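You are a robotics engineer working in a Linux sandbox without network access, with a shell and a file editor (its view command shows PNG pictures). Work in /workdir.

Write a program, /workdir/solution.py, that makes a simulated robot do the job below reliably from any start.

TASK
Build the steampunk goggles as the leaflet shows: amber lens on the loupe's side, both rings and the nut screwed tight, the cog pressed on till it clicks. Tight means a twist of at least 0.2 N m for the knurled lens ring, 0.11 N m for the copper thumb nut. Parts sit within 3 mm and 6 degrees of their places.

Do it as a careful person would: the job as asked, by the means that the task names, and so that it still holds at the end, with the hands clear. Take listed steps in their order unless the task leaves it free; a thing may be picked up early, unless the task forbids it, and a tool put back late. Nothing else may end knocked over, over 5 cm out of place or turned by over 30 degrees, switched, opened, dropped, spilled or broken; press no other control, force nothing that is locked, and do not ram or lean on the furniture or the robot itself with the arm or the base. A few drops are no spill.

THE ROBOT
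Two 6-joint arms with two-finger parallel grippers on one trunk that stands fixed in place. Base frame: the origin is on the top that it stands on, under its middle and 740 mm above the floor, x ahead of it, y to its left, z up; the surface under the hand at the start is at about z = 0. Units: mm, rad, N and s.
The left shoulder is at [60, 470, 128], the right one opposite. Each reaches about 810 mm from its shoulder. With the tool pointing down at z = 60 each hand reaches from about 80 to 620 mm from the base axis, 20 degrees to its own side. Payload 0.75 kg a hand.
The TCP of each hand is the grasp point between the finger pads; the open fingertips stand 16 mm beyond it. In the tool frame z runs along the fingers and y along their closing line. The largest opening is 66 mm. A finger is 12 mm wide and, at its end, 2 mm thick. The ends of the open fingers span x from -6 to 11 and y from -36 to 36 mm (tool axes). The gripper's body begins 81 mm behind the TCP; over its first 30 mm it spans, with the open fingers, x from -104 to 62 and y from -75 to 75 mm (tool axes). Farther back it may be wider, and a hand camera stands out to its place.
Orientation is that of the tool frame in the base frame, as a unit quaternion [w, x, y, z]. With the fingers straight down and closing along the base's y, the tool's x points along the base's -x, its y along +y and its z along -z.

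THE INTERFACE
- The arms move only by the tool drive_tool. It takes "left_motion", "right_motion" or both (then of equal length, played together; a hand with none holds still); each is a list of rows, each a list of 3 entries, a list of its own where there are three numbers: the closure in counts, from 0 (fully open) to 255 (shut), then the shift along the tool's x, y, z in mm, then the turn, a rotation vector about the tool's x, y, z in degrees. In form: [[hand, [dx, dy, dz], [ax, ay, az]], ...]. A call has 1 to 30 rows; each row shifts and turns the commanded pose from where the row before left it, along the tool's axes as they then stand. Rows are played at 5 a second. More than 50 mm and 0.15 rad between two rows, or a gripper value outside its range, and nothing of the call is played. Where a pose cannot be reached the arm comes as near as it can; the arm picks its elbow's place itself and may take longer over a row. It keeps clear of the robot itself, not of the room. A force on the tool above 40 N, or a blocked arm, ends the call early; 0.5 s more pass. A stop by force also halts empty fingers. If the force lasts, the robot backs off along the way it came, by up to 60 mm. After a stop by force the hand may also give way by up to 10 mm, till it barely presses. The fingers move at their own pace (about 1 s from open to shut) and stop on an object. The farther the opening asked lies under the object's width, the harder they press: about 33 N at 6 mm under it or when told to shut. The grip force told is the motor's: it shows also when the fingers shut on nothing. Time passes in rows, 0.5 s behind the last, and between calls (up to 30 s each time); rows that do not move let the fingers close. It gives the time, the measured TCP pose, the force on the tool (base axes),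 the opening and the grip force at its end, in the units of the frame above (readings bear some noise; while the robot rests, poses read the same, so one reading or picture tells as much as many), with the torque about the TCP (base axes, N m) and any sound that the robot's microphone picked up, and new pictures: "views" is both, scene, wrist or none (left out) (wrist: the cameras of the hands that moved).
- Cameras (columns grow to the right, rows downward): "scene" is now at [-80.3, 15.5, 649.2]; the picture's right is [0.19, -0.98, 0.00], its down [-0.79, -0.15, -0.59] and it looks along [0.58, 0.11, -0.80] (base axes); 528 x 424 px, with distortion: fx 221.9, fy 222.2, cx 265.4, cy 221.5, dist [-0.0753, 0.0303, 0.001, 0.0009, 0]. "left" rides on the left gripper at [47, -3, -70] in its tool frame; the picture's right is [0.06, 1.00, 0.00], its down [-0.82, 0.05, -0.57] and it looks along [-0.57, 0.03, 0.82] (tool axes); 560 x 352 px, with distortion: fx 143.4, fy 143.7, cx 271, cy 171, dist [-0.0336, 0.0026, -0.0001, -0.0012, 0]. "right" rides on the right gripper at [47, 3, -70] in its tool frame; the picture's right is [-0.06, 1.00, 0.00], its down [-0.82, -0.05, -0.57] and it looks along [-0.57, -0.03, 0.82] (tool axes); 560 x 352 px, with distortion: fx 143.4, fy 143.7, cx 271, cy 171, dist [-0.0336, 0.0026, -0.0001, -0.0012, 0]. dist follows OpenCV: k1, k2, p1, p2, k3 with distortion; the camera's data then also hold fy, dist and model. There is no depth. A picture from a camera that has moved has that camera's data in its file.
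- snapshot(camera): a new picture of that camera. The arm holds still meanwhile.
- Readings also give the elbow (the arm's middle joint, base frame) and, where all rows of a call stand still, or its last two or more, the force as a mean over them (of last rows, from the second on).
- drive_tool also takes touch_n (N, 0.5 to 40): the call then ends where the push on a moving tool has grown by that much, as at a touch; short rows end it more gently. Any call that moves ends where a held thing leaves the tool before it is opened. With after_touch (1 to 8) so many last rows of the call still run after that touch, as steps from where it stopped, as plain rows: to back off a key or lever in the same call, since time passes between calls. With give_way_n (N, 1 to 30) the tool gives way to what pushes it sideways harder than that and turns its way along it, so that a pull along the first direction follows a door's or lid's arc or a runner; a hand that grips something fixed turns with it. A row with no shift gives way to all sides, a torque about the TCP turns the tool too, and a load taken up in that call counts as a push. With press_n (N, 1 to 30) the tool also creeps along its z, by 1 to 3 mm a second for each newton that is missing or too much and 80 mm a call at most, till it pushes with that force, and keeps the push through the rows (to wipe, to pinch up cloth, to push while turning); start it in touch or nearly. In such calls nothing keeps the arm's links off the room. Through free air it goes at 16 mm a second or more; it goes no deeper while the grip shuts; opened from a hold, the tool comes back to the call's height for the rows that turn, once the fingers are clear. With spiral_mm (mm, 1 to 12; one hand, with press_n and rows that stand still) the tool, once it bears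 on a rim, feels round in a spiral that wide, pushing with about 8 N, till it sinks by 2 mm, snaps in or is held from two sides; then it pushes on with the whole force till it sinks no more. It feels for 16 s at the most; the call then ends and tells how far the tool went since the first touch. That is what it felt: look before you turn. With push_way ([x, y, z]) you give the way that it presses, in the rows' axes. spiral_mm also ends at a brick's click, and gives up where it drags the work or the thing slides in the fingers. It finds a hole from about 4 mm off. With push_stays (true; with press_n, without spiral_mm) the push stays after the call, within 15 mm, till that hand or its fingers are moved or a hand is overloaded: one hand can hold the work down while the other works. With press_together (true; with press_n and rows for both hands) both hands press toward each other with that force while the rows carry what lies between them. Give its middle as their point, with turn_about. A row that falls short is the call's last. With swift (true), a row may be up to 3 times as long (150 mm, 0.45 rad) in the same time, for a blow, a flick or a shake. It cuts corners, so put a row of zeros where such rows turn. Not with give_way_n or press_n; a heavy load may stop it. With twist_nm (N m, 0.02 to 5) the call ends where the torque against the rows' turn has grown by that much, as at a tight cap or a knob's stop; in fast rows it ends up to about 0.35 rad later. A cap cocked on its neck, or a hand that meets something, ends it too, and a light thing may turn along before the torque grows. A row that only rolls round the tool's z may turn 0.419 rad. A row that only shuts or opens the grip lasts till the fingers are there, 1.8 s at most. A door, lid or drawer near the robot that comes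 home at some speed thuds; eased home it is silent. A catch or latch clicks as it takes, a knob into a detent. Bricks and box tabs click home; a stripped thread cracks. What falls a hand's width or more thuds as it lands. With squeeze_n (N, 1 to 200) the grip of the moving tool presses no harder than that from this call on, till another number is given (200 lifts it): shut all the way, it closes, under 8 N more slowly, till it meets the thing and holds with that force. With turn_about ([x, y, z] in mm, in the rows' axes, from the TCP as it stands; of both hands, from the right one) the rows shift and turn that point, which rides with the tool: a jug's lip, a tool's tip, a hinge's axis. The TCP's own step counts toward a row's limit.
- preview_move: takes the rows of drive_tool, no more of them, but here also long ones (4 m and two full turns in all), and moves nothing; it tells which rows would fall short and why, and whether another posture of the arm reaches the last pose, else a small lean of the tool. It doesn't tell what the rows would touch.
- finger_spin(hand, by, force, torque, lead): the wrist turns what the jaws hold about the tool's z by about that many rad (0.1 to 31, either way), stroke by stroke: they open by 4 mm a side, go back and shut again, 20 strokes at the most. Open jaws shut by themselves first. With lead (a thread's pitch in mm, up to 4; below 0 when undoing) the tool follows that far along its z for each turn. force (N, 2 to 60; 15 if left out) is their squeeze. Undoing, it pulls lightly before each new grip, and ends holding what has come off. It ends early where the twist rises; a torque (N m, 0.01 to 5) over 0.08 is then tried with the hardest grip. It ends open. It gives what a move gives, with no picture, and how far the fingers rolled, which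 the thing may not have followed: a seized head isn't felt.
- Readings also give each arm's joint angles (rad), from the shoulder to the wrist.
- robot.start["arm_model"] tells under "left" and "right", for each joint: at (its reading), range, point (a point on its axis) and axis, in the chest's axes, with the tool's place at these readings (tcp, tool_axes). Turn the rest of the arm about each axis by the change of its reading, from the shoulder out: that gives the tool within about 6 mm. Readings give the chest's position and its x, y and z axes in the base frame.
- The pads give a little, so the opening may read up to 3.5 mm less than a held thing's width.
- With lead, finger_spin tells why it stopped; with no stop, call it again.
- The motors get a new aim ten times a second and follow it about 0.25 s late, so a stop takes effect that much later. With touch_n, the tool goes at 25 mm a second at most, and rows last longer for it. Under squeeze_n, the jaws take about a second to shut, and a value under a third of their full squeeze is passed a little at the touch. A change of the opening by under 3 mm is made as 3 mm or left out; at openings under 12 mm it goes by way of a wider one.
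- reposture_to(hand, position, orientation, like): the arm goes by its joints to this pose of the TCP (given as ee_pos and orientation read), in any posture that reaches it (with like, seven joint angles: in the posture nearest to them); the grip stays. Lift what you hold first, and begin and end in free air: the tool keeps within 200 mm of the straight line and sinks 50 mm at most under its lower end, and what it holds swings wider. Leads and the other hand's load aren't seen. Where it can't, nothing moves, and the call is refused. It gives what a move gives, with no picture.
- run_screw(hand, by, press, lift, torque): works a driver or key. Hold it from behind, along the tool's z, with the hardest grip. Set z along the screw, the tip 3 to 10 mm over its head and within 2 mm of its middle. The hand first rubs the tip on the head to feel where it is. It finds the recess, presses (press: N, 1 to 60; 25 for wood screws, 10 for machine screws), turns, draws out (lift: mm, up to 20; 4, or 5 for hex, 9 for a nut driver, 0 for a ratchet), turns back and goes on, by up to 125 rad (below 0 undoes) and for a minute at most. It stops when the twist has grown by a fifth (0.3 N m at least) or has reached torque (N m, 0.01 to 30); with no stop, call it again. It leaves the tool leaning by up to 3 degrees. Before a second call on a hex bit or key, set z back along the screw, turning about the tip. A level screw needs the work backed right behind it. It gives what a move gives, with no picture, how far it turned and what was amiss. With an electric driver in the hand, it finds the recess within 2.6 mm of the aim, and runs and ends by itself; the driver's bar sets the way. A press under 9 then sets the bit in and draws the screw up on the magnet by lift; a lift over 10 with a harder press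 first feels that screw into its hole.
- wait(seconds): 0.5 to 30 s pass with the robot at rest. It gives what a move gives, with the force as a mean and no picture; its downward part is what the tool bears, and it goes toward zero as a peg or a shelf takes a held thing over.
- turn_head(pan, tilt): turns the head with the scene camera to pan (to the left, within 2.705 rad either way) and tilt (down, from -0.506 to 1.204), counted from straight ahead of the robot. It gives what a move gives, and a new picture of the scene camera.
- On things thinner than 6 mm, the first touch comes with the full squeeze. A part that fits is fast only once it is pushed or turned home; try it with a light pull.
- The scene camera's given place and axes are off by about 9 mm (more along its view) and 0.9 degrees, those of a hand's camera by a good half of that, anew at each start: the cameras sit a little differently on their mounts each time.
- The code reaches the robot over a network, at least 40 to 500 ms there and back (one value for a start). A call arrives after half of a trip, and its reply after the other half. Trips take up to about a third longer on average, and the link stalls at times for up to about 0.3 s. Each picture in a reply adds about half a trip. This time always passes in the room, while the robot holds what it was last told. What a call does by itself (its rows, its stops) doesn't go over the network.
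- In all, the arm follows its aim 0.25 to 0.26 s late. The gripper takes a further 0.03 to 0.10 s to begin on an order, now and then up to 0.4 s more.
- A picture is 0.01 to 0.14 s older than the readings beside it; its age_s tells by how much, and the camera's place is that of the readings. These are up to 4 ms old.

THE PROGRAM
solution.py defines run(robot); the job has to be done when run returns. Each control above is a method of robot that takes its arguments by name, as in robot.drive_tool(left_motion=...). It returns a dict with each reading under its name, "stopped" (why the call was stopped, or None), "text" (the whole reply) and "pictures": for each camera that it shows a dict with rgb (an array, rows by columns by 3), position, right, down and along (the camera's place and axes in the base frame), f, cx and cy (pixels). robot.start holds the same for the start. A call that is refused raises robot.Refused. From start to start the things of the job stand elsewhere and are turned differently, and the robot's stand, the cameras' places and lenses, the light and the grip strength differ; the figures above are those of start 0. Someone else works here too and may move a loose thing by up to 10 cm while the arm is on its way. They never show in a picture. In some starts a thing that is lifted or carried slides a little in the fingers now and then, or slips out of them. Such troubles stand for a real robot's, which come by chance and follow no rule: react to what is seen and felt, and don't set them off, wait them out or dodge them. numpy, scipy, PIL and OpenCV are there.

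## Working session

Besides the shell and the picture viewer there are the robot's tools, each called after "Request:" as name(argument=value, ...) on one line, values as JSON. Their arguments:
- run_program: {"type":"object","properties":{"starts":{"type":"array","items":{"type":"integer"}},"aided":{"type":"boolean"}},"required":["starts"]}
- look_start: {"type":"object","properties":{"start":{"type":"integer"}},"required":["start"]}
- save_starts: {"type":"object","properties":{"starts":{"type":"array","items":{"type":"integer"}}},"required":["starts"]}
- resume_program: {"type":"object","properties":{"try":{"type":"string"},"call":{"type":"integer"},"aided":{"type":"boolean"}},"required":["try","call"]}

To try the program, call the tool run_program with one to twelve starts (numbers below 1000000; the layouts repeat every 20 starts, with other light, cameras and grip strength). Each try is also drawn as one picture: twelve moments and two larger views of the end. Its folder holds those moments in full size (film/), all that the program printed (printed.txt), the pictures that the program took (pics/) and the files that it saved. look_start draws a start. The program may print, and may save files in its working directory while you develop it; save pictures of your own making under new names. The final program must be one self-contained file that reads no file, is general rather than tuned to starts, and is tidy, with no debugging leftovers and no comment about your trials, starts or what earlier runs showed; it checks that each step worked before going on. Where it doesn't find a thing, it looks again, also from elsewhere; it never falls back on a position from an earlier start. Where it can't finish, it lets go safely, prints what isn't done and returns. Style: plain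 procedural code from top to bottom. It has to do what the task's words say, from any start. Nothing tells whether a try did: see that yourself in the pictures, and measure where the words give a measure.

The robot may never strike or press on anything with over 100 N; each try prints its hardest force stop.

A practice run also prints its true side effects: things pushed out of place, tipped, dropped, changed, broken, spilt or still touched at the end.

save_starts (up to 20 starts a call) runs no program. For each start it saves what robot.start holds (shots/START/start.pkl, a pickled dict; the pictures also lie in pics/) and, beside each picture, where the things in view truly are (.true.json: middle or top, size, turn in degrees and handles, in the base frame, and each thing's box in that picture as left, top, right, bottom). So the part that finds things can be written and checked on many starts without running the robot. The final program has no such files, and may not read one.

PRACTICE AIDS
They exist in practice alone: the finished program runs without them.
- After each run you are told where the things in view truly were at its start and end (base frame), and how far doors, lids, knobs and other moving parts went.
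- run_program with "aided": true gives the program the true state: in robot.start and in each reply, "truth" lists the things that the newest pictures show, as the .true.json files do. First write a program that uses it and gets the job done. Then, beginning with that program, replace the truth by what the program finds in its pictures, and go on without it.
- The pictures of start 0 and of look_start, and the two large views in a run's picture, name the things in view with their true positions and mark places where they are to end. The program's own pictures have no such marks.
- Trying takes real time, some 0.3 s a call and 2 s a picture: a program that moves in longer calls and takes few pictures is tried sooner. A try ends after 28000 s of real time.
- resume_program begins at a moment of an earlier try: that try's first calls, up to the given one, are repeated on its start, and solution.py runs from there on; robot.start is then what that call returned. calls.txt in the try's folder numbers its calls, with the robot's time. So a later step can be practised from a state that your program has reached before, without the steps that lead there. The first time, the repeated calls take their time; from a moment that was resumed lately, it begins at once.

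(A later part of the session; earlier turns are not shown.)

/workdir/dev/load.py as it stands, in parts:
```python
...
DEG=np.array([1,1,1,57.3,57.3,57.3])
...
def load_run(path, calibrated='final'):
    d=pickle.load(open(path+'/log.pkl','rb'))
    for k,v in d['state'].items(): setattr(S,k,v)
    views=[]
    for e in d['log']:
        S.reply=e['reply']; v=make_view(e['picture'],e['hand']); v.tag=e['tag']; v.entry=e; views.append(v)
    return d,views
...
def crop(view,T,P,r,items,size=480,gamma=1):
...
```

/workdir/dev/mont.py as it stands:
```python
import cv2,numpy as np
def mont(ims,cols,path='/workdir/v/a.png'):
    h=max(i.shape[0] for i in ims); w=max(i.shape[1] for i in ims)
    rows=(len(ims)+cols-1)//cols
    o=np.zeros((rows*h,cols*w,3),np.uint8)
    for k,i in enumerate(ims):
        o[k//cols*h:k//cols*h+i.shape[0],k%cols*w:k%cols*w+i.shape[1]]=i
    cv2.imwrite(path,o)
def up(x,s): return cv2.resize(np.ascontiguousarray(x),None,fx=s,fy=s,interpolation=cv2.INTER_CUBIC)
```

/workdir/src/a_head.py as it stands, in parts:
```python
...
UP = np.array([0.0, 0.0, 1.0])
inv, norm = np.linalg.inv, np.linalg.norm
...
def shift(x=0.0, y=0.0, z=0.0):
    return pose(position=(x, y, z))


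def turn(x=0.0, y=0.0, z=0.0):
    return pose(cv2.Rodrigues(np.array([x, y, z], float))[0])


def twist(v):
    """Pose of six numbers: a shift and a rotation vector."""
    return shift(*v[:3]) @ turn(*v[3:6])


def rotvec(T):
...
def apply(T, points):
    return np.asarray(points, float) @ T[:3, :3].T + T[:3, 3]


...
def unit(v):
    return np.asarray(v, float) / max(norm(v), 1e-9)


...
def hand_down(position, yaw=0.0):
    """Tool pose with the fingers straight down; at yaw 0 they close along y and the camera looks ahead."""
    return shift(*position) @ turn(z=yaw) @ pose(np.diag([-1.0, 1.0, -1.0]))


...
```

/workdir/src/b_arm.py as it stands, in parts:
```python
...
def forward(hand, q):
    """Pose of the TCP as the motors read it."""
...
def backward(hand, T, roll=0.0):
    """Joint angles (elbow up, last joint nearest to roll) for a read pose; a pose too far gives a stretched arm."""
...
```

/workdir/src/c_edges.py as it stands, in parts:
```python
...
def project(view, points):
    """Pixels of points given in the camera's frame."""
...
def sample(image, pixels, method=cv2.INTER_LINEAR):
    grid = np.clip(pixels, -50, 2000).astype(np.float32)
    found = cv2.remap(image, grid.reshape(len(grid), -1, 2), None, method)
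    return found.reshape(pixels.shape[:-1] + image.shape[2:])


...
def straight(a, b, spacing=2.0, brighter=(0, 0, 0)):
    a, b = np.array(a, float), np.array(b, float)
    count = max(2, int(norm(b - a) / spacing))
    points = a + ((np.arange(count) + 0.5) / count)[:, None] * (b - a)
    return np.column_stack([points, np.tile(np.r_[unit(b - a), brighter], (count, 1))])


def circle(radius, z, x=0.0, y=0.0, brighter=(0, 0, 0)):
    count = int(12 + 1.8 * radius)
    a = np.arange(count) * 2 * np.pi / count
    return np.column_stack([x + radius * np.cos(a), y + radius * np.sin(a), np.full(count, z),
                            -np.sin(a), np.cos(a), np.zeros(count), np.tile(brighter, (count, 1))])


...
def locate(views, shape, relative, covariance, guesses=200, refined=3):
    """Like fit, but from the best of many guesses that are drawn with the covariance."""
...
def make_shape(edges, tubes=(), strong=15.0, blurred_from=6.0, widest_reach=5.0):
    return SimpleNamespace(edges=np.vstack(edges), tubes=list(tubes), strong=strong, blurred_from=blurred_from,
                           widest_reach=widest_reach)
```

View /workdir/runs/007_start5/film.png

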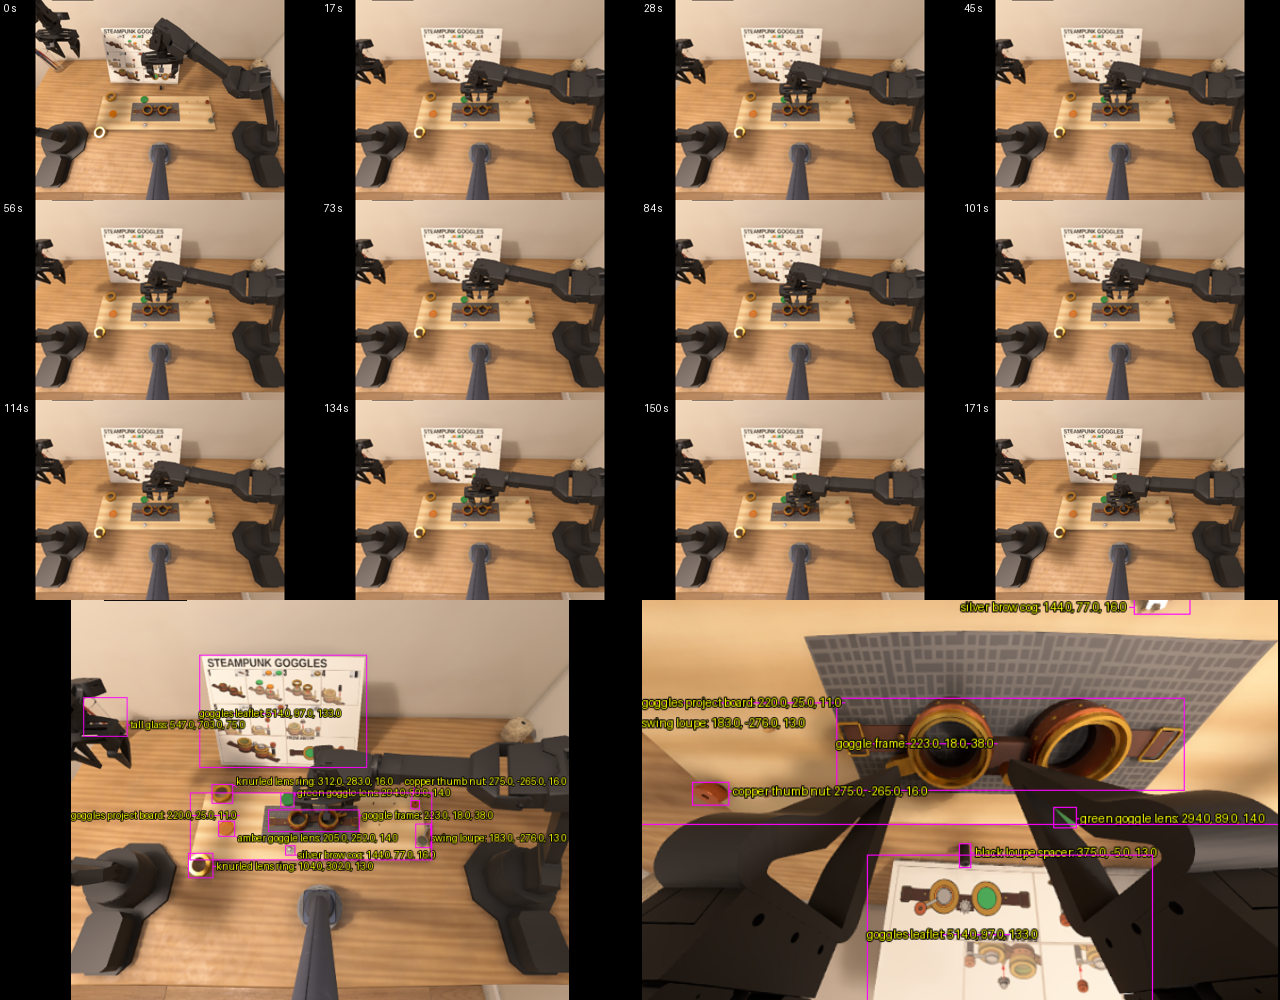

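```bash
cd /workdir && cat > dev/k3.py <<'E'
exec(open('dev/load.py').read())
np.set_printoptions(precision=1)
h='right'; q0=backward(h,hand_down([240,0,120])); T0=forward(h,q0)
r=unit(T0[:3,3]*[1,1,0]-[60,-470,0]); B=np.array([r,np.cross(UP,r),UP])
recs=[pickle.load(open(f'runs/007_start{s}/rec.pkl','rb')) for s in (2,5)]
for i in range(0,105):
    out=[]
    for rec in recs:
        tag,t,a,q,f,m=rec[i]
        A=forward(h,q0+a); Q=forward(h,q0+q)
        out+= [B@(Q[:3,3]-T0[:3,3]),B@rotvec(Q@inv(T0))*1000]
    print(i,B@(A[:3,3]-T0[:3,3]),B@rotvec(A@inv(T0))*1000,'|',*out)
E
python3 dev/k3.py | cut -c1-170
```

```text
0 [ 0.   0.7 -0.2] [ 1.   1.  -0.1] | [ 0.8 -2.4  1.2] [ 0.7 -1.9  2. ] [ 1.  -1.8 -7.4] [-2.4 11.9  6. ]
1 [ 0.1  1.4 -0.4] [ 2.   2.  -0.2] | [ 0.8 -2.3  1.2] [ 0.7 -1.9 -0. ] [ 0.4 -1.1 -7.8] [-0.6 12.6  2. ]
2 [ 0.1  2.1 -0.6] [ 3.   3.  -0.3] | [ 0.9 -2.2  1.1] [ 0.7 -1.9 -0. ] [ 0.3 -0.7 -7.6] [ 1.3 13.4  2. ]
3 [ 0.1  2.8 -0.8] [ 4.   4.  -0.5] | [ 1.2 -1.5  1. ] [ 0.7 -1.9 -0. ] [ 0.3 -0.7 -7.5] [ 1.3 13.4  2. ]
4 [ 0.1  3.5 -1. ] [ 4.9  5.  -0.6] | [ 1.5 -0.7  0.8] [ 0.7 -1.9  0. ] [ 0.4 -0.4 -7.3] [ 1.3 13.4  0. ]
5 [ 0.1  4.2 -1.2] [ 5.9  6.  -0.7] | [1.2 0.1 0.5] [ 0.7 -1.9 -0. ] [ 0.2  0.3 -7.3] [ 3.2 14.1 -2. ]
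6 [ 0.2  4.9 -1.4] [ 6.9  7.  -0.8] | [1.1 1.  0.5] [ 0.7 -1.9 -0. ] [ 0.2  0.7 -7.1] [ 3.2 14.1 -2. ]
7 [ 0.2  5.6 -1.6] [ 7.9  8.1 -0.9] | [0.9 2.3 0.5] [ 6.3  0.3 -0. ] [ 0.2  1.6 -6.8] [ 3.2 14.1 -2. ]
8 [ 0.2  6.3 -1.8] [ 8.9  9.1 -1. ] | [0.8 2.3 0.4] [ 6.3  0.3 -0. ] [ 0.2  2.1 -6.8] [ 3.2 14.1 -2. ]
9 [ 0.2  7.  -2. ] [ 9.8 10.1 -1.1] | [0.5 2.4 0.2] [ 7.5  2.9 -0. ] [ 0.3  3.1 -6.8] [ 3.2 14.1 -2. ]
10 [ 0.2  7.7 -2.2] [10.8 11.1 -1.2] | [0.6 3.2 0.2] [ 7.5  2.9 -0. ] [ 0.   4.1 -6.6] [ 3.2 14.1 -2. ]
11 [ 0.2  8.4 -2.5] [11.8 12.1 -1.3] | [ 0.7  4.4 -0.4] [ 7.5  2.9 -0. ] [-1.4  4.4 -5.3] [ 4.8 21.1 -4. ]
12 [ 0.3  9.1 -2.7] [12.8 13.2 -1.4] | [ 0.7  4.7 -0.4] [ 7.5  2.9 -0. ] [-1.2  4.9 -5.1] [ 6.6 21.8 -4. ]
13 [ 0.3  9.8 -2.9] [13.7 14.2 -1.5] | [-0.2  5.8 -1.7] [12.8 11.3 -2. ] [-1.1  5.  -5. ] [ 7.4 19.9 -4. ]
14 [ 0.3 10.5 -3.1] [14.7 15.2 -1.6] | [-0.4  6.9 -1.5] [12.1 13.2 -2. ] [-0.6  6.5 -4.9] [ 6.2 17.4 -4. ]
15 [ 0.3 11.2 -3.3] [15.6 16.3 -1.7] | [-0.3  7.3 -1.5] [12.1 13.2 -2. ] [-0.4  6.7 -4.8] [ 6.2 17.4 -4. ]
16 [ 0.3 11.9 -3.5] [16.6 17.3 -1.8] | [-0.2  7.1 -2.3] [12.5 17.6 -2. ] [-1.2  8.2 -3.6] [13.  22.1 -4. ]
17 [ 0.3 12.6 -3.7] [17.6 18.3 -1.9] | [ 0.   8.3 -2.2] [12.5 17.6 -2. ] [-1.1  8.4 -3.5] [13.  22.1 -4. ]
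18 [ 0.3 13.3 -3.9] [18.5 19.4 -2. ] | [ 0.1  8.4 -2.2] [12.5 17.6 -2. ] [-0.7  8.4 -3. ] [13.7 20.2 -6. ]
19 [ 0.3 14.1 -4.1] [19.5 20.4 -2.1] | [ 0.   9.2 -2.4] [12.5 17.6 -2. ] [-0.5  9.7 -2.9] [14.4 18.4 -6. ]
20 [ 0.3 14.8 -4.3] [20.4 21.4 -2.2] | [-0.  10.2 -2.5] [12.5 17.6 -2. ] [-0.5 10.5 -3.1] [14.4 18.4 -6. ]
21 [ 0.3 15.5 -4.5] [21.4 22.5 -2.3] | [-0.4 11.7 -3.6] [16.  25.4 -2. ] [-0.1 11.2 -2.9] [14.4 18.4 -4. ]
22 [ 0.3 16.2 -4.7] [22.3 23.5 -2.4] | [-0.3 11.8 -3.8] [16.  25.4 -2. ] [-0.3 12.3 -2.7] [14.4 18.4 -4. ]
23 [ 0.3 16.9 -4.9] [23.3 24.6 -2.5] | [ 0.3 12.2 -4.5] [16.  25.4 -2. ] [-0.1 13.  -3. ] [14.4 18.4 -4. ]
24 [ 0.3 17.6 -5.1] [24.2 25.6 -2.6] | [ 0.4 12.4 -4.4] [16.  25.4 -2. ] [-0.1 14.7 -2.9] [21.4 16.8 -6. ]
25 [ 0.3 18.3 -5.3] [25.2 26.7 -2.7] | [ 0.5 14.1 -4.6] [15.3 27.3 -2. ] [-0.4 15.3 -3.5] [18.6 24.2 -6. ]
26 [ 0.3 19.  -5.5] [26.1 27.7 -2.8] | [ 0.9 14.4 -4.1] [16.  25.4 -4. ] [-0.2 15.9 -3.2] [18.6 24.2 -6. ]
27 [ 0.3 19.7 -5.7] [27.1 28.8 -2.9] | [ 1.3 16.  -4.2] [19.  28.7 -4. ] [-0.1 16.5 -3.2] [18.6 24.2 -6. ]
28 [ 0.3 20.4 -5.9] [28.  29.8 -3. ] | [ 1.2 16.5 -4.5] [22. 32. -4.] [-0.2 17.  -2.8] [19.3 22.4 -6. ]
29 [ 0.3 21.1 -6.1] [28.9 30.9 -3. ] | [ 1.5 16.7 -4.5] [22. 32. -4.] [-0.3 17.8 -3.8] [22.7 30.1 -8. ]
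30 [ 0.3 20.4 -5.9] [28.  29.8 -3. ] | [ 1.2 16.7 -4.5] [22. 32. -4.] [-0.2 17.9 -3.8] [22.7 30.1 -8. ]
31 [ 0.3 19.7 -5.7] [27.1 28.8 -2.9] | [ 1.3 16.8 -4.5] [22. 32. -4.] [ 0.7 18.1 -3.7] [23.4 28.3 -8. ]
32 [ 0.3 19.  -5.5] [26.1 27.7 -2.8] | [ 1.2 16.8 -4.5] [22. 32. -4.] [ 0.6 18.2 -3.7] [23.4 28.3 -6. ]
33 [ 0.3 18.3 -5.3] [25.2 26.7 -2.7] | [ 1.3 16.9 -4.5] [22. 32. -4.] [ 0.7 18.3 -3.6] [23.4 28.3 -6. ]
34 [ 0.3 17.6 -5.1] [24.2 25.6 -2.6] | [ 3.  15.9 -4.7] [16.7 23.5 -2. ] [ 1.1 17.9 -3.7] [21.6 27.5 -6. ]
35 [ 0.3 16.9 -4.9] [23.3 24.6 -2.5] | [ 2.8 15.9 -5. ] [17.8 26.1 -2. ] [ 2.6 16.7 -3.5] [17.  17.2 -6. ]
36 [ 0.3 16.2 -4.7] [22.3 23.5 -2.4] | [ 2.7 15.9 -5.1] [17.8 26.1 -2. ] [ 2.5 16.7 -3.6] [16.3 19.1 -6. ]
37 [ 0.3 15.5 -4.5] [21.4 22.5 -2.3] | [ 2.1 16.  -5.4] [17.1 28.  -4. ] [ 2.2 16.7 -3.7] [16.3 19.1 -6. ]
38 [ 0.3 14.8 -4.3] [20.4 21.4 -2.2] | [ 2.  16.  -5.5] [17.1 28.  -4. ] [ 2.  16.7 -4.1] [15.5 20.9 -6. ]
39 [ 0.3 14.1 -4.1] [19.5 20.4 -2.1] | [ 1.9 15.9 -5.5] [17.1 28.  -4. ] [ 2.2 16.4 -5.2] [17.  17.2 -6. ]
40 [ 0.3 13.3 -3.9] [18.5 19.4 -2. ] | [ 3.1 15.2 -5.9] [14.1 24.7 -2. ] [ 2.1 16.  -5.2] [16.3 19.1 -6. ]
41 [ 0.3 12.6 -3.7] [17.6 18.3 -1.9] | [ 2.4 15.  -6.7] [14.1 24.7 -2. ] [ 2.  15.8 -5.2] [16.3 19.1 -6. ]
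42 [ 0.3 11.9 -3.5] [16.6 17.3 -1.8] | [ 2.3 14.9 -6.9] [14.1 24.7 -2. ] [ 2.4 14.6 -5.4] [12.5 17.6 -6. ]
43 [ 0.3 11.2 -3.3] [15.6 16.3 -1.7] | [ 2.3 14.3 -7. ] [13.4 26.5 -2. ] [ 2.6 14.6 -5.5] [10.6 16.9 -4. ]
44 [ 0.3 10.5 -3.1] [14.7 15.2 -1.6] | [ 2.3 13.9 -6.9] [13.4 26.5 -2. ] [ 2.2 13.5 -5.4] [12.5 17.6 -4. ]
45 [ 0.3  9.8 -2.9] [13.7 14.2 -1.5] | [ 2.5 13.1 -9.9] [13.  22.1 -2. ] [ 2.2 13.4 -5.4] [12.5 17.6 -4. ]
46 [ 0.3  9.1 -2.7] [12.8 13.2 -1.4] | [ 2.4 12.9 -9.9] [13.  22.1 -2. ] [ 2.2 12.3 -5.6] [12.5 17.6 -4. ]
47 [ 0.2  8.4 -2.5] [11.8 12.1 -1.3] | [ 2.2 12.  -9.5] [13.  22.1 -2. ] [ 2.1 12.3 -5.6] [11.8 19.5 -4. ]
48 [ 0.2  7.7 -2.2] [10.8 11.1 -1.2] | [ 2.1 11.2 -9.6] [13.  22.1 -2. ] [ 1.3 11.1 -9.5] [ 8.1 18.1 -2. ]
49 [ 0.2  7.  -2. ] [ 9.8 10.1 -1.1] | [ 2.1 10.4 -9.6] [13.  22.1 -2. ] [ 1.4 10.3 -9.2] [ 8.1 18.1 -2. ]
50 [ 0.2  6.3 -1.8] [ 8.9  9.1 -1. ] | [ 1.3  9.4 -9.9] [10.4 23.2 -0. ] [ 1.3  9.4 -9.3] [ 8.1 18.1 -2. ]
51 [ 0.2  5.6 -1.6] [ 7.9  8.1 -0.9] | [ 1.2  8.6 -9.5] [ 4.8 21.1 -0. ] [ 1.3  9.3 -9.2] [ 8.1 18.1 -2. ]
52 [ 0.2  4.9 -1.4] [ 6.9  7.  -0.8] | [ 1.1  8.6 -9.4] [ 4.8 21.1 -0. ] [ 1.1  8.2 -8.9] [ 6.2 17.4 -0. ]
53 [ 0.1  4.2 -1.2] [ 5.9  6.  -0.7] | [ 1.2  8.  -8.9] [ 4.8 21.1 -0. ] [ 0.9  7.3 -9. ] [ 6.2 17.4 -0. ]
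54 [ 0.1  3.5 -1. ] [ 4.9  5.  -0.6] | [ 1.1  7.4 -9.1] [ 4.8 21.1 -0. ] [ 0.9  7.2 -8.9] [ 6.2 17.4 -0. ]
55 [ 0.1  2.8 -0.8] [ 4.   4.  -0.5] | [ 1.2  6.4 -9.1] [ 4.8 21.1 -0. ] [ 0.8  6.2 -8.7] [ 6.2 17.4 -0. ]
56 [ 0.1  2.1 -0.6] [ 3.   3.  -0.3] | [ 1.3  5.9 -8.7] [ 5.5 19.2 -0. ] [ 0.8  6.1 -8.5] [ 6.2 17.4 -0. ]
57 [ 0.1  1.4 -0.4] [ 2.   2.  -0.2] | [ 1.2  4.  -9.1] [-2.  16.4 -0. ] [ 0.7  4.7 -8.2] [ 6.2 17.4 -0. ]
58 [ 0.   0.7 -0.2] [ 1.   1.  -0.1] | [ 1.2  3.9 -8.7] [-2.  16.4 -0. ] [ 0.8  2.8 -7.4] [-3.1 13.8 -0. ]
59 [0. 0. 0.] [0. 0. 0.] | [ 0.8  3.1 -8.6] [-2.  16.4 -0. ] [ 0.6  2.6 -7.3] [-3.1 13.8 -0. ]
60 [-0.  -0.7  0.2] [-1.  -1.   0.1] | [ 0.9  3.  -8.5] [-2.  16.4 -0. ] [ 0.6  2.6 -7.1] [-3.1 13.8 -0. ]
61 [-0.1 -1.4  0.4] [-2.  -2.   0.2] | [ 0.8  2.  -8.3] [-2.  16.4 -0. ] [ 0.5  2.4 -7. ] [-3.1 13.8 -0. ]
62 [-0.1 -2.1  0.6] [-3.  -3.   0.4] | [ 0.8  1.  -7.9] [-2.  16.4 -0. ] [ 0.8  1.2 -6.4] [-4.   4.9 -0. ]
63 [-0.1 -2.8  0.8] [-4.  -4.   0.5] | [ 0.7  0.3 -7.8] [-2.  16.4 -0. ] [ 0.8  1.  -6.3] [-4.   4.9  0. ]
64 [-0.1 -3.5  1. ] [-5.  -5.   0.6] | [ 0.7  0.1 -7.6] [-2.  16.4 -0. ] [ 0.6  0.8 -6.2] [-4.   4.9  2. ]
65 [-0.2 -4.2  1.2] [-6.  -6.   0.7] | [ 0.8 -1.4 -6.7] [-11.3  12.8   2. ] [ 0.4 -0.9 -6.1] [-4.   4.9  2. ]
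66 [-0.2 -4.9  1.4] [-7.  -7.   0.8] | [ 0.7 -1.6 -6.6] [-11.3  12.8   2. ] [ 0.3 -1.4 -5.7] [-5.9  4.2  2. ]
67 [-0.3 -5.6  1.6] [-8.  -7.9  1. ] | [ 0.6 -1.6 -6.5] [-10.6  10.9  -0. ] [ 0.3 -1.5 -5.6] [-5.9  4.2  2. ]
68 [-0.3 -6.3  1.9] [-9.  -8.9  1.1] | [ 0.5 -2.8 -6.3] [-10.6  10.9  -0. ] [ 0.3 -2.5 -5.4] [-5.9  4.2  2. ]
69 [-0.3 -7.   2.1] [-10.   -9.9   1.2] | [ 0.5 -3.  -6.2] [-10.6  10.9  -0. ] [ 0.2 -2.6 -5.3] [-5.9  4.2  4. ]
70 [-0.4 -7.7  2.3] [-11.  -10.9   1.3] | [ 0.4 -3.1 -6.1] [-10.6  10.9  -0. ] [-0.1 -3.6 -5.2] [-10.3   4.6   6. ]
71 [-0.4 -8.4  2.5] [-12.1 -11.9   1.5] | [-0.4 -4.  -4.9] [-14.5  -1.3   0. ] [-0.1 -4.4 -4.9] [-10.3   4.6   6. ]
72 [-0.4 -9.1  2.7] [-13.1 -12.8   1.6] | [-0.3 -5.3 -5. ] [-14.5  -1.3  -0. ] [-0.  -5.5 -4.7] [-10.3   4.6   6. ]
73 [-0.5 -9.8  2.9] [-14.1 -13.8   1.7] | [-0.7 -5.6 -4.9] [-14.1   3.2  -0. ] [ 0.  -7.1 -3.7] [-17.1  -0.1   6. ]
74 [ -0.5 -10.5   3.1] [-15.1 -14.8   1.9] | [-0.9 -6.8 -4.7] [-14.1   3.2   2. ] [-0.1 -7.4 -3.5] [-19.   -0.8   6. ]
75 [-0.4 -7.7  2.3] [-11.  -10.9   1.3] | [-1.  -6.9 -4.5] [-14.1   3.2  -0. ] [-0.1 -6.9 -3.5] [-15.2   0.6   6. ]
76 [-0.2 -4.9  1.4] [-7.  -7.   0.8] | [-1.9 -6.4 -2.1] [-11.8   8.3   0. ] [-0.2 -6.4 -3.6] [-12.6  -0.6   6. ]
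77 [-0.1 -2.1  0.6] [-3.  -3.   0.4] | [-1.5 -5.2 -1.9] [-7.7  3.5 -0. ] [-2.8 -4.6 -3.5] [-4.3 11.2  4. ]
78 [ 0.   0.7 -0.2] [ 1.   1.  -0.1] | [-1.6 -2.8 -0.9] [-6.6  6.  -2. ] [-2.7 -2.  -3.4] [-1.7 10.1  4. ]
79 [ 0.1  3.5 -1. ] [ 4.9  5.  -0.6] | [-2.  -0.3 -0. ] [ 2.7  9.6 -4. ] [-2.6 -0.  -3.3] [ 0.9  8.9 -0. ]
80 [ 0.2  6.3 -1.8] [ 8.9  9.1 -1. ] | [-1.1  3.1 -0.2] [ 3.5  7.7 -2. ] [-2.   3.7  0.2] [ 6.5 11.  -2. ]
81 [ 0.3  9.1 -2.7] [12.8 13.2 -1.4] | [-0.9  5.8 -1.4] [ 7.6 13.6 -2. ] [-1.9  5.9  0.3] [ 6.5 11.  -2. ]
82 [ 0.3 11.9 -3.5] [16.6 17.3 -1.8] | [-0.9  8.8 -1.7] [ 6.9 15.5 -2. ] [-2.2  9.  -1.3] [12.5 17.6 -2. ]
83 [ 0.3 14.8 -4.3] [20.4 21.4 -2.2] | [-1.  11.8 -2.8] [12.2 24.  -2. ] [-2.1 12.  -1.5] [14.4 18.4 -2. ]
84 [ 0.3 17.6 -5.1] [24.2 25.6 -2.6] | [-0.5 14.3 -3.8] [22.3 25.7 -4. ] [-2.1 14.4 -2.7] [18.8 17.9 -2. ]
85 [ 0.3 20.4 -5.9] [28.  29.8 -3. ] | [-1.  17.7 -4. ] [20.9 29.4 -4. ] [-1.8 16.8 -4.1] [23.4 28.3 -4. ]
86 [ 0.3 23.2 -6.7] [31.7 34.1 -3.3] | [-1.6 19.4 -4.8] [25.  35.3 -4. ] [-1.9 20.4 -4.4] [25.3 29.  -4. ]
87 [ 0.3 26.  -7.5] [35.4 38.3 -3.6] | [-1.2 23.  -5.1] [25.  35.3 -4. ] [-2.4 22.7 -5.1] [26.9 36.  -6. ]
88 [ 0.2 28.8 -8.3] [39.1 42.6 -3.9] | [-1.2 25.5 -6.5] [30.4 43.7 -4. ] [-1.9 25.2 -5.4] [35.8 35.1 -8. ]
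89 [ 0.1 31.6 -9.1] [42.7 47.  -4.2] | [-0.8 28.1 -6.8] [37.4 42.2 -4. ] [-2.3 28.6 -7.1] [38.5 44.7 -2. ]
90 [ 0.2 28.8 -8.3] [39.1 42.6 -3.9] | [-0.7 28.6 -6.8] [37.4 42.2 -4. ] [-2.  28.7 -7. ] [39.3 42.9 -2. ]
91 [ 0.3 26.  -7.5] [35.4 38.3 -3.6] | [-0.6 27.2 -6.7] [31.1 41.9 -4. ] [-1.2 27.3 -7. ] [33.7 40.7 -2. ]
92 [ 0.3 23.2 -6.7] [31.7 34.1 -3.3] | [ 0.2 26.9 -7.2] [30.6 37.4 -4. ] [-1.2 27.2 -6.9] [33.7 40.7 -2. ]
93 [ 0.3 20.4 -5.9] [28.  29.8 -3. ] | [ 0.9 24.7 -8.2] [26.5 31.5 -2. ] [ 0.8 24.6 -8.4] [29.  30.4 -2. ]
94 [ 0.3 17.6 -5.1] [24.2 25.6 -2.6] | [ 1.2 20.5 -8.7] [22.7 30.1 -2. ] [ 1.1 22.  -8.4] [22.7 30.1 -2. ]
95 [ 0.3 14.8 -4.3] [20.4 21.4 -2.2] | [ 1.3 18.6 -8.8] [22.7 30.1 -2. ] [ 0.7 19.2 -8.4] [22.7 30.1 -2. ]
96 [ 0.3 11.9 -3.5] [16.6 17.3 -1.8] | [  0.4  15.6 -11. ] [17.6 32.4 -0. ] [ 1.1 15.3 -9.6] [19.  28.7 -0. ]
97 [ 0.3  9.1 -2.7] [12.8 13.2 -1.4] | [  0.4  13.  -11.2] [15.7 31.7 -0. ] [ 0.7 13.2 -9.8] [16.  25.4  4. ]
98 [ 0.2  6.3 -1.8] [ 8.9  9.1 -1. ] | [  0.5  11.2 -10.2] [10.8 27.7  2. ] [ 0.9 10.6 -9.2] [ 5.9 23.7  6. ]
99 [ 0.1  3.5 -1. ] [ 4.9  5.  -0.6] | [ 0.6  7.6 -9.5] [ 1.5 24.1  2. ] [ 0.3  7.9 -8.5] [ 4.3 16.7 -0. ]
100 [ 0.   0.7 -0.2] [ 1.   1.  -0.1] | [ 0.6  5.2 -8.6] [ 0.3 21.5  2. ] [ 0.2  4.3 -7.9] [ 2.5 15.9 -0. ]
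101 [-0.1 -2.1  0.6] [-3.  -3.   0.4] | [ 0.8  1.7 -7.7] [-3.6  9.3  2. ] [ 0.9  1.8 -5.9] [-3.3  3.   2. ]
102 [-0.2 -4.9  1.4] [-7.  -7.   0.8] | [ 0.8 -1.1 -7.6] [-3.6  9.3  2. ] [-0.2 -0.6 -6. ] [-2.1  5.6  2. ]
103 [-0.4 -7.7  2.3] [-11.  -10.9   1.3] | [ 0.9 -3.4 -5.7] [-10.3   4.6   2. ] [ 0.3 -4.1 -4.8] [-14.1   3.2   6. ]
104 [ -0.5 -10.5   3.1] [-15.1 -14.8   1.9] | [ 0.2 -7.  -4.6] [-17.8   1.7   4. ] [ 0.2 -6.9 -3.5] [-14.9  -5.7   8. ]
```

```bash
cd /workdir && cat > dev/v3.py <<'E'
exec(open('dev/load.py').read())
d,V=load_run('runs/006_start2')
SH=dict(
 nut=(make_shape([circle(11,0),circle(11,14),circle(2.75,14)],[(0,0,11,0,0,14)]),(343,-208,0,0),(26,),16),
 cog=(make_shape([circle(9.7,3),circle(6,10.5),circle(6,3)],[(0,0,6,0,3,10.5),(0,0,8.5,0,0,3)]),(133,-192,9,0),(27,28),16),
 ring=(make_shape([circle(29,0),circle(29,14),circle(17.5,14),circle(17.5,11)],[(0,0,29,17.5,0,14)]),(313,256,9,0),(30,),38),
 lens=(make_shape([circle(21,0),circle(21,8.5)],[(0,0,21,0,0,8.5)]),(159,209,9,0),(31,),28),
 spacer=(make_shape([circle(7,0),circle(7,26),circle(3,26)],[(0,0,7,0,0,26)]),(288,-33,9,0),(21,23),20),
 loupe=(make_shape([circle(15,0),circle(15,8),circle(12.5,8),circle(6,8,47.4),circle(6,0,47.4),circle(2.75,8,47.4),straight((15,-2,6),(41,-2,6)),straight((41,2,6),(15,2,6))],[(0,0,15,12.5,0,8),(47.4,0,6,0,0,8)]),(187,-224,9,1.6),(27,28),45))
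ims=[];raw=[]
for n,(sh,p,ids,r) in SH.items():
    for i in ids:
        v=V[i]; T0=shift(*p[:3])@turn(z=p[3])
        f=locate([v],sh,lambda x:[inv(v.pose)@T0@twist(x)],np.diag(np.array([2,2,.5,.003,.003,.05])**2))
        T=T0@twist(f.x); print(n,i,f.x*DEG,round(f.quality,2))
        P=[20 if n=='loupe' else 0,0,7 if n!='spacer' else 13]
        ims.append(crop(v,T,P,r,[(sh,T)],600 )); 
mont(ims,3)
E
python3 dev/v3.py
```

```text
nut 26 [-0.46  0.53  0.   -0.01 -0.    0.  ] 0.59
cog 27 [-1.75  1.65  0.31  0.    0.   -0.  ] 0.43
cog 28 [-1.41  1.59  0.27  0.    0.   -0.  ] 0.39
ring 30 [ 2.7  -2.42  0.06  0.   -0.03  0.  ] 0.51
lens 31 [ 2.12 -1.93 -0.4   0.04  0.    0.  ] 0.63
spacer 21 [ 0.45 -0.47 -0.21  0.01 -0.02  0.  ] 0.68
spacer 23 [ 0.38 -0.43 -0.19  0.   -0.01  0.  ] 0.65
loupe 27 [ 1.49  1.1   0.27 -0.01  0.01  3.5 ] 0.45
loupe 28 [1.59 0.79 0.05 0.01 0.05 2.19] 0.45
```

View /workdir/v/a.png

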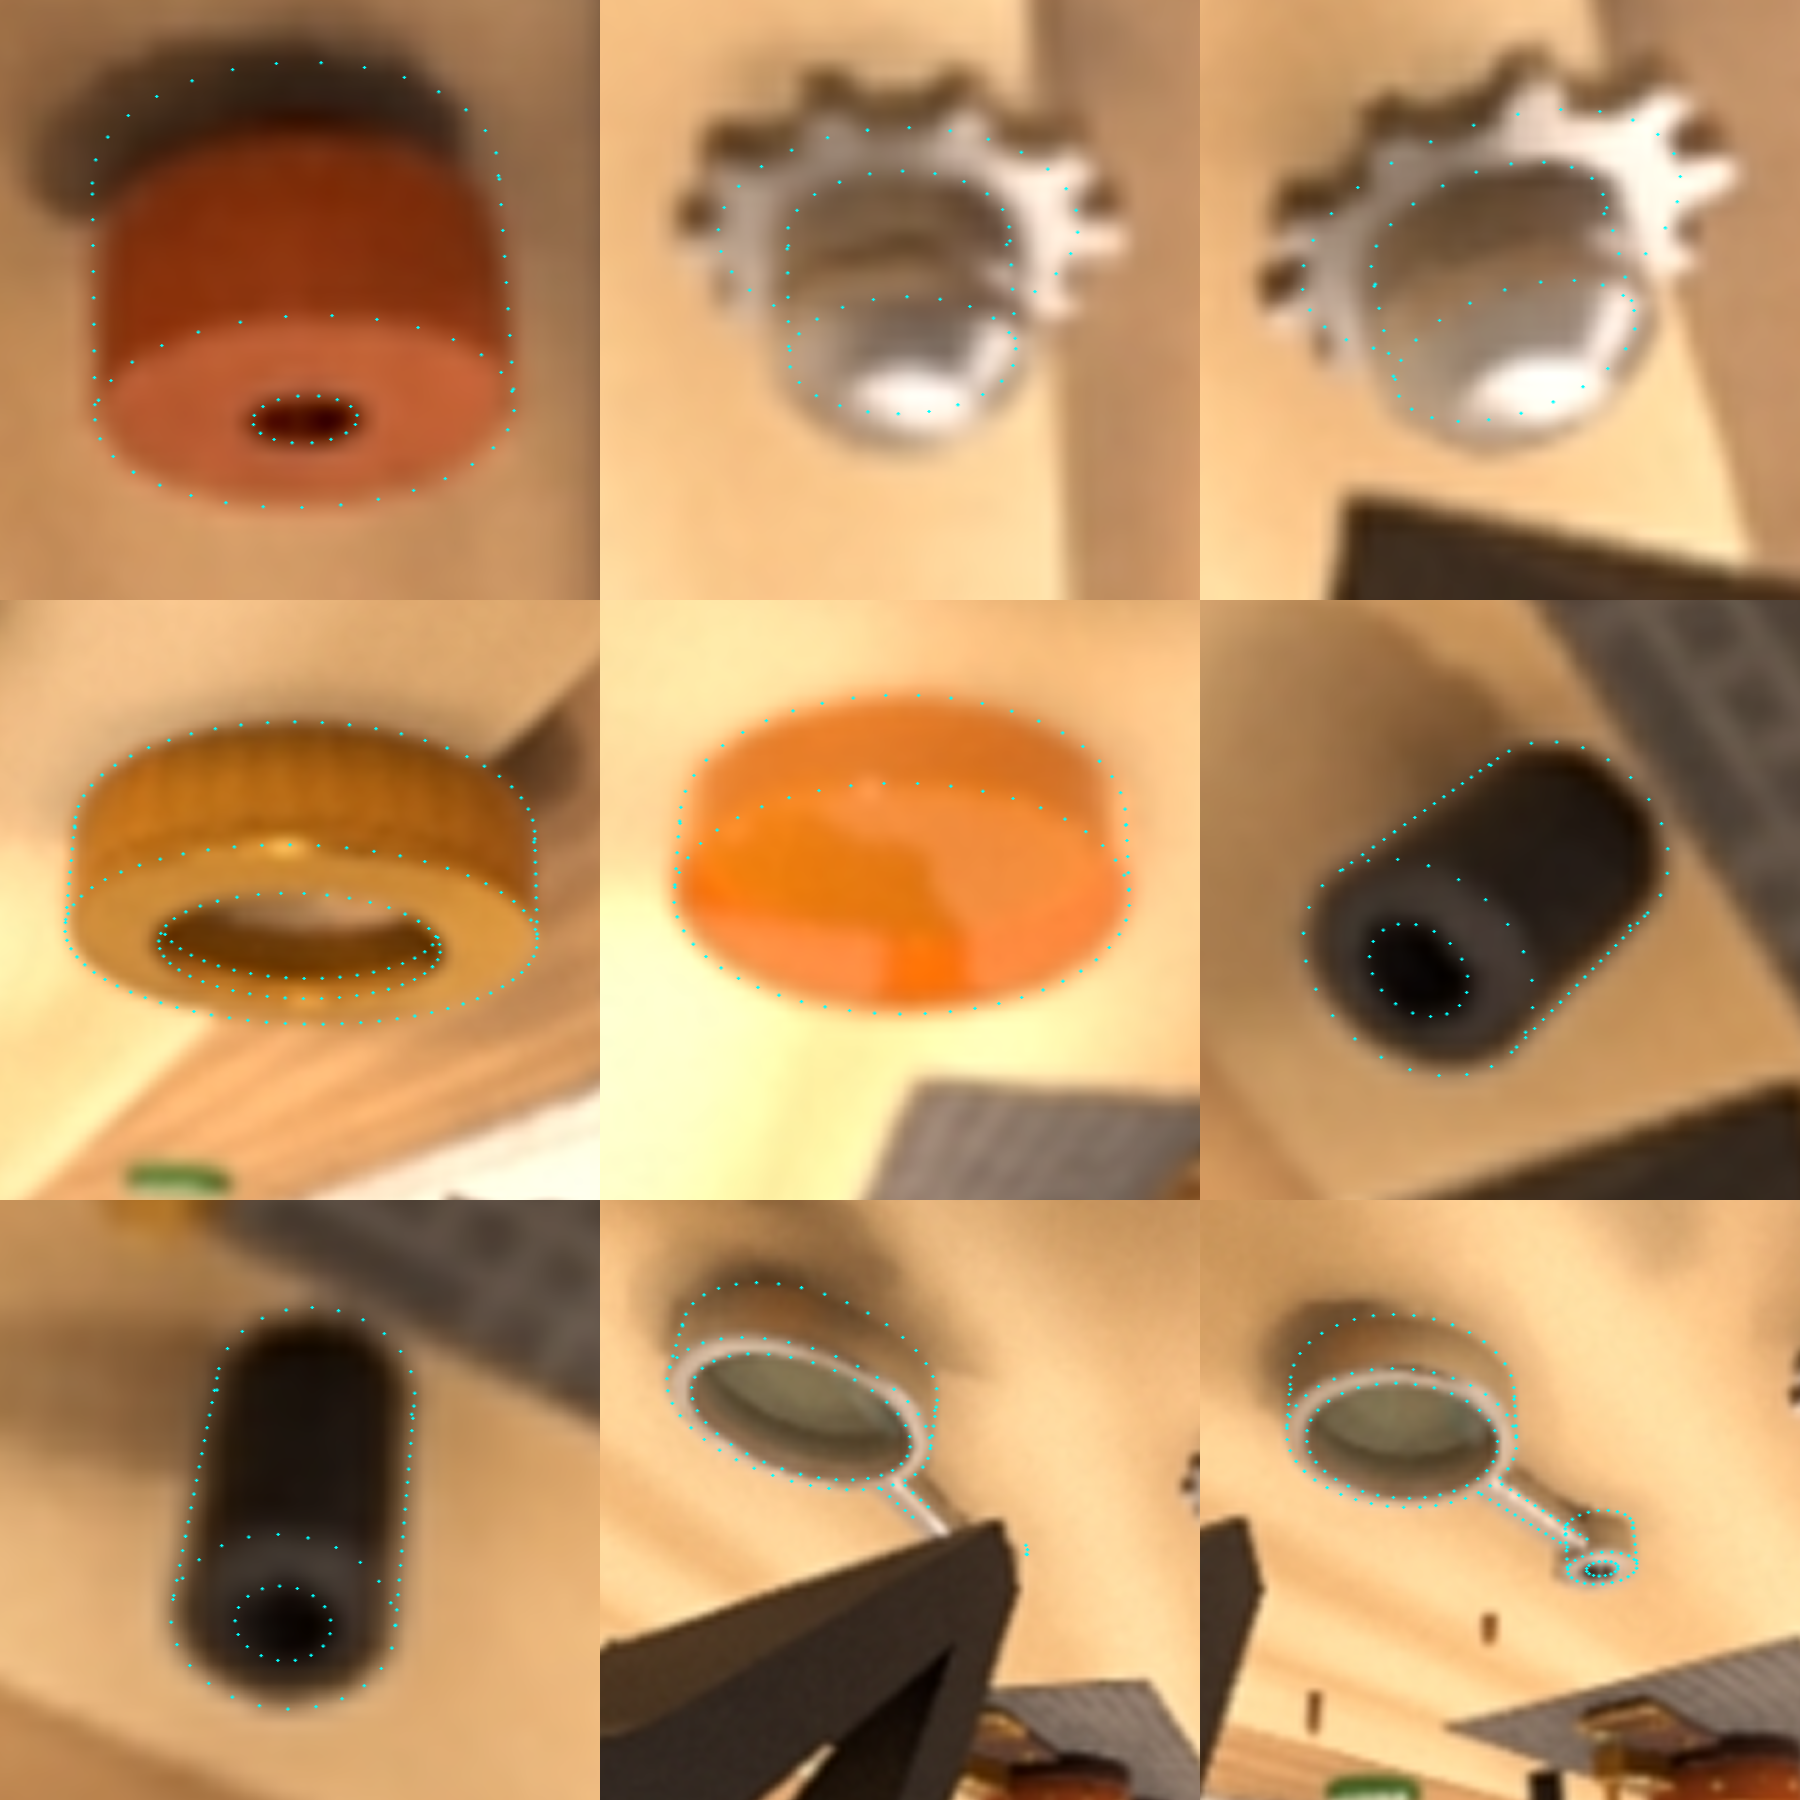

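```bash
cd /workdir && cat > dev/v2.py <<'E'
exec(open('dev/load.py').read())
d,V=load_run('runs/006_start2')
Fs=pickle.load(open('v/Fs.pkl','rb'))
def rect(i,z,xr,yr,s=8):
    X,Y=np.meshgrid(np.arange(xr[0],xr[1],1/s),np.arange(yr[0],yr[1],1/s),indexing='ij')
    P=np.stack([X,Y,np.full_like(X,z)],-1)
    im=sample(V[i].rgb,project(V[i],apply(inv(V[i].pose)@Fs[i],P)),cv2.INTER_CUBIC)[:,:,::-1].clip(0,255).astype(np.uint8).copy()
    for x in range(xr[0],xr[1],10):
        for y in range(yr[0],yr[1],10):
            cv2.circle(im,((y-yr[0])*s,(x-xr[0])*s),2,(255,255,0) if x%50 or y%50 else (0,0,255),-1)
    cv2.putText(im,f'{i} z={z}',(5,20),0,.7,(255,255,255),2)
    return im
ims=[rect(i,z,(-20,40),(-130,-50)) for z in (3,12) for i in (20,21,24)]+[rect(22,3,(-20,40),(50,130)),rect(29,3,(-20,40),(50,130)),rect(22,18,(-20,40),(-40,40))]
mont(ims,3)
E
python3 dev/v2.py
```

```text
(no output)
```

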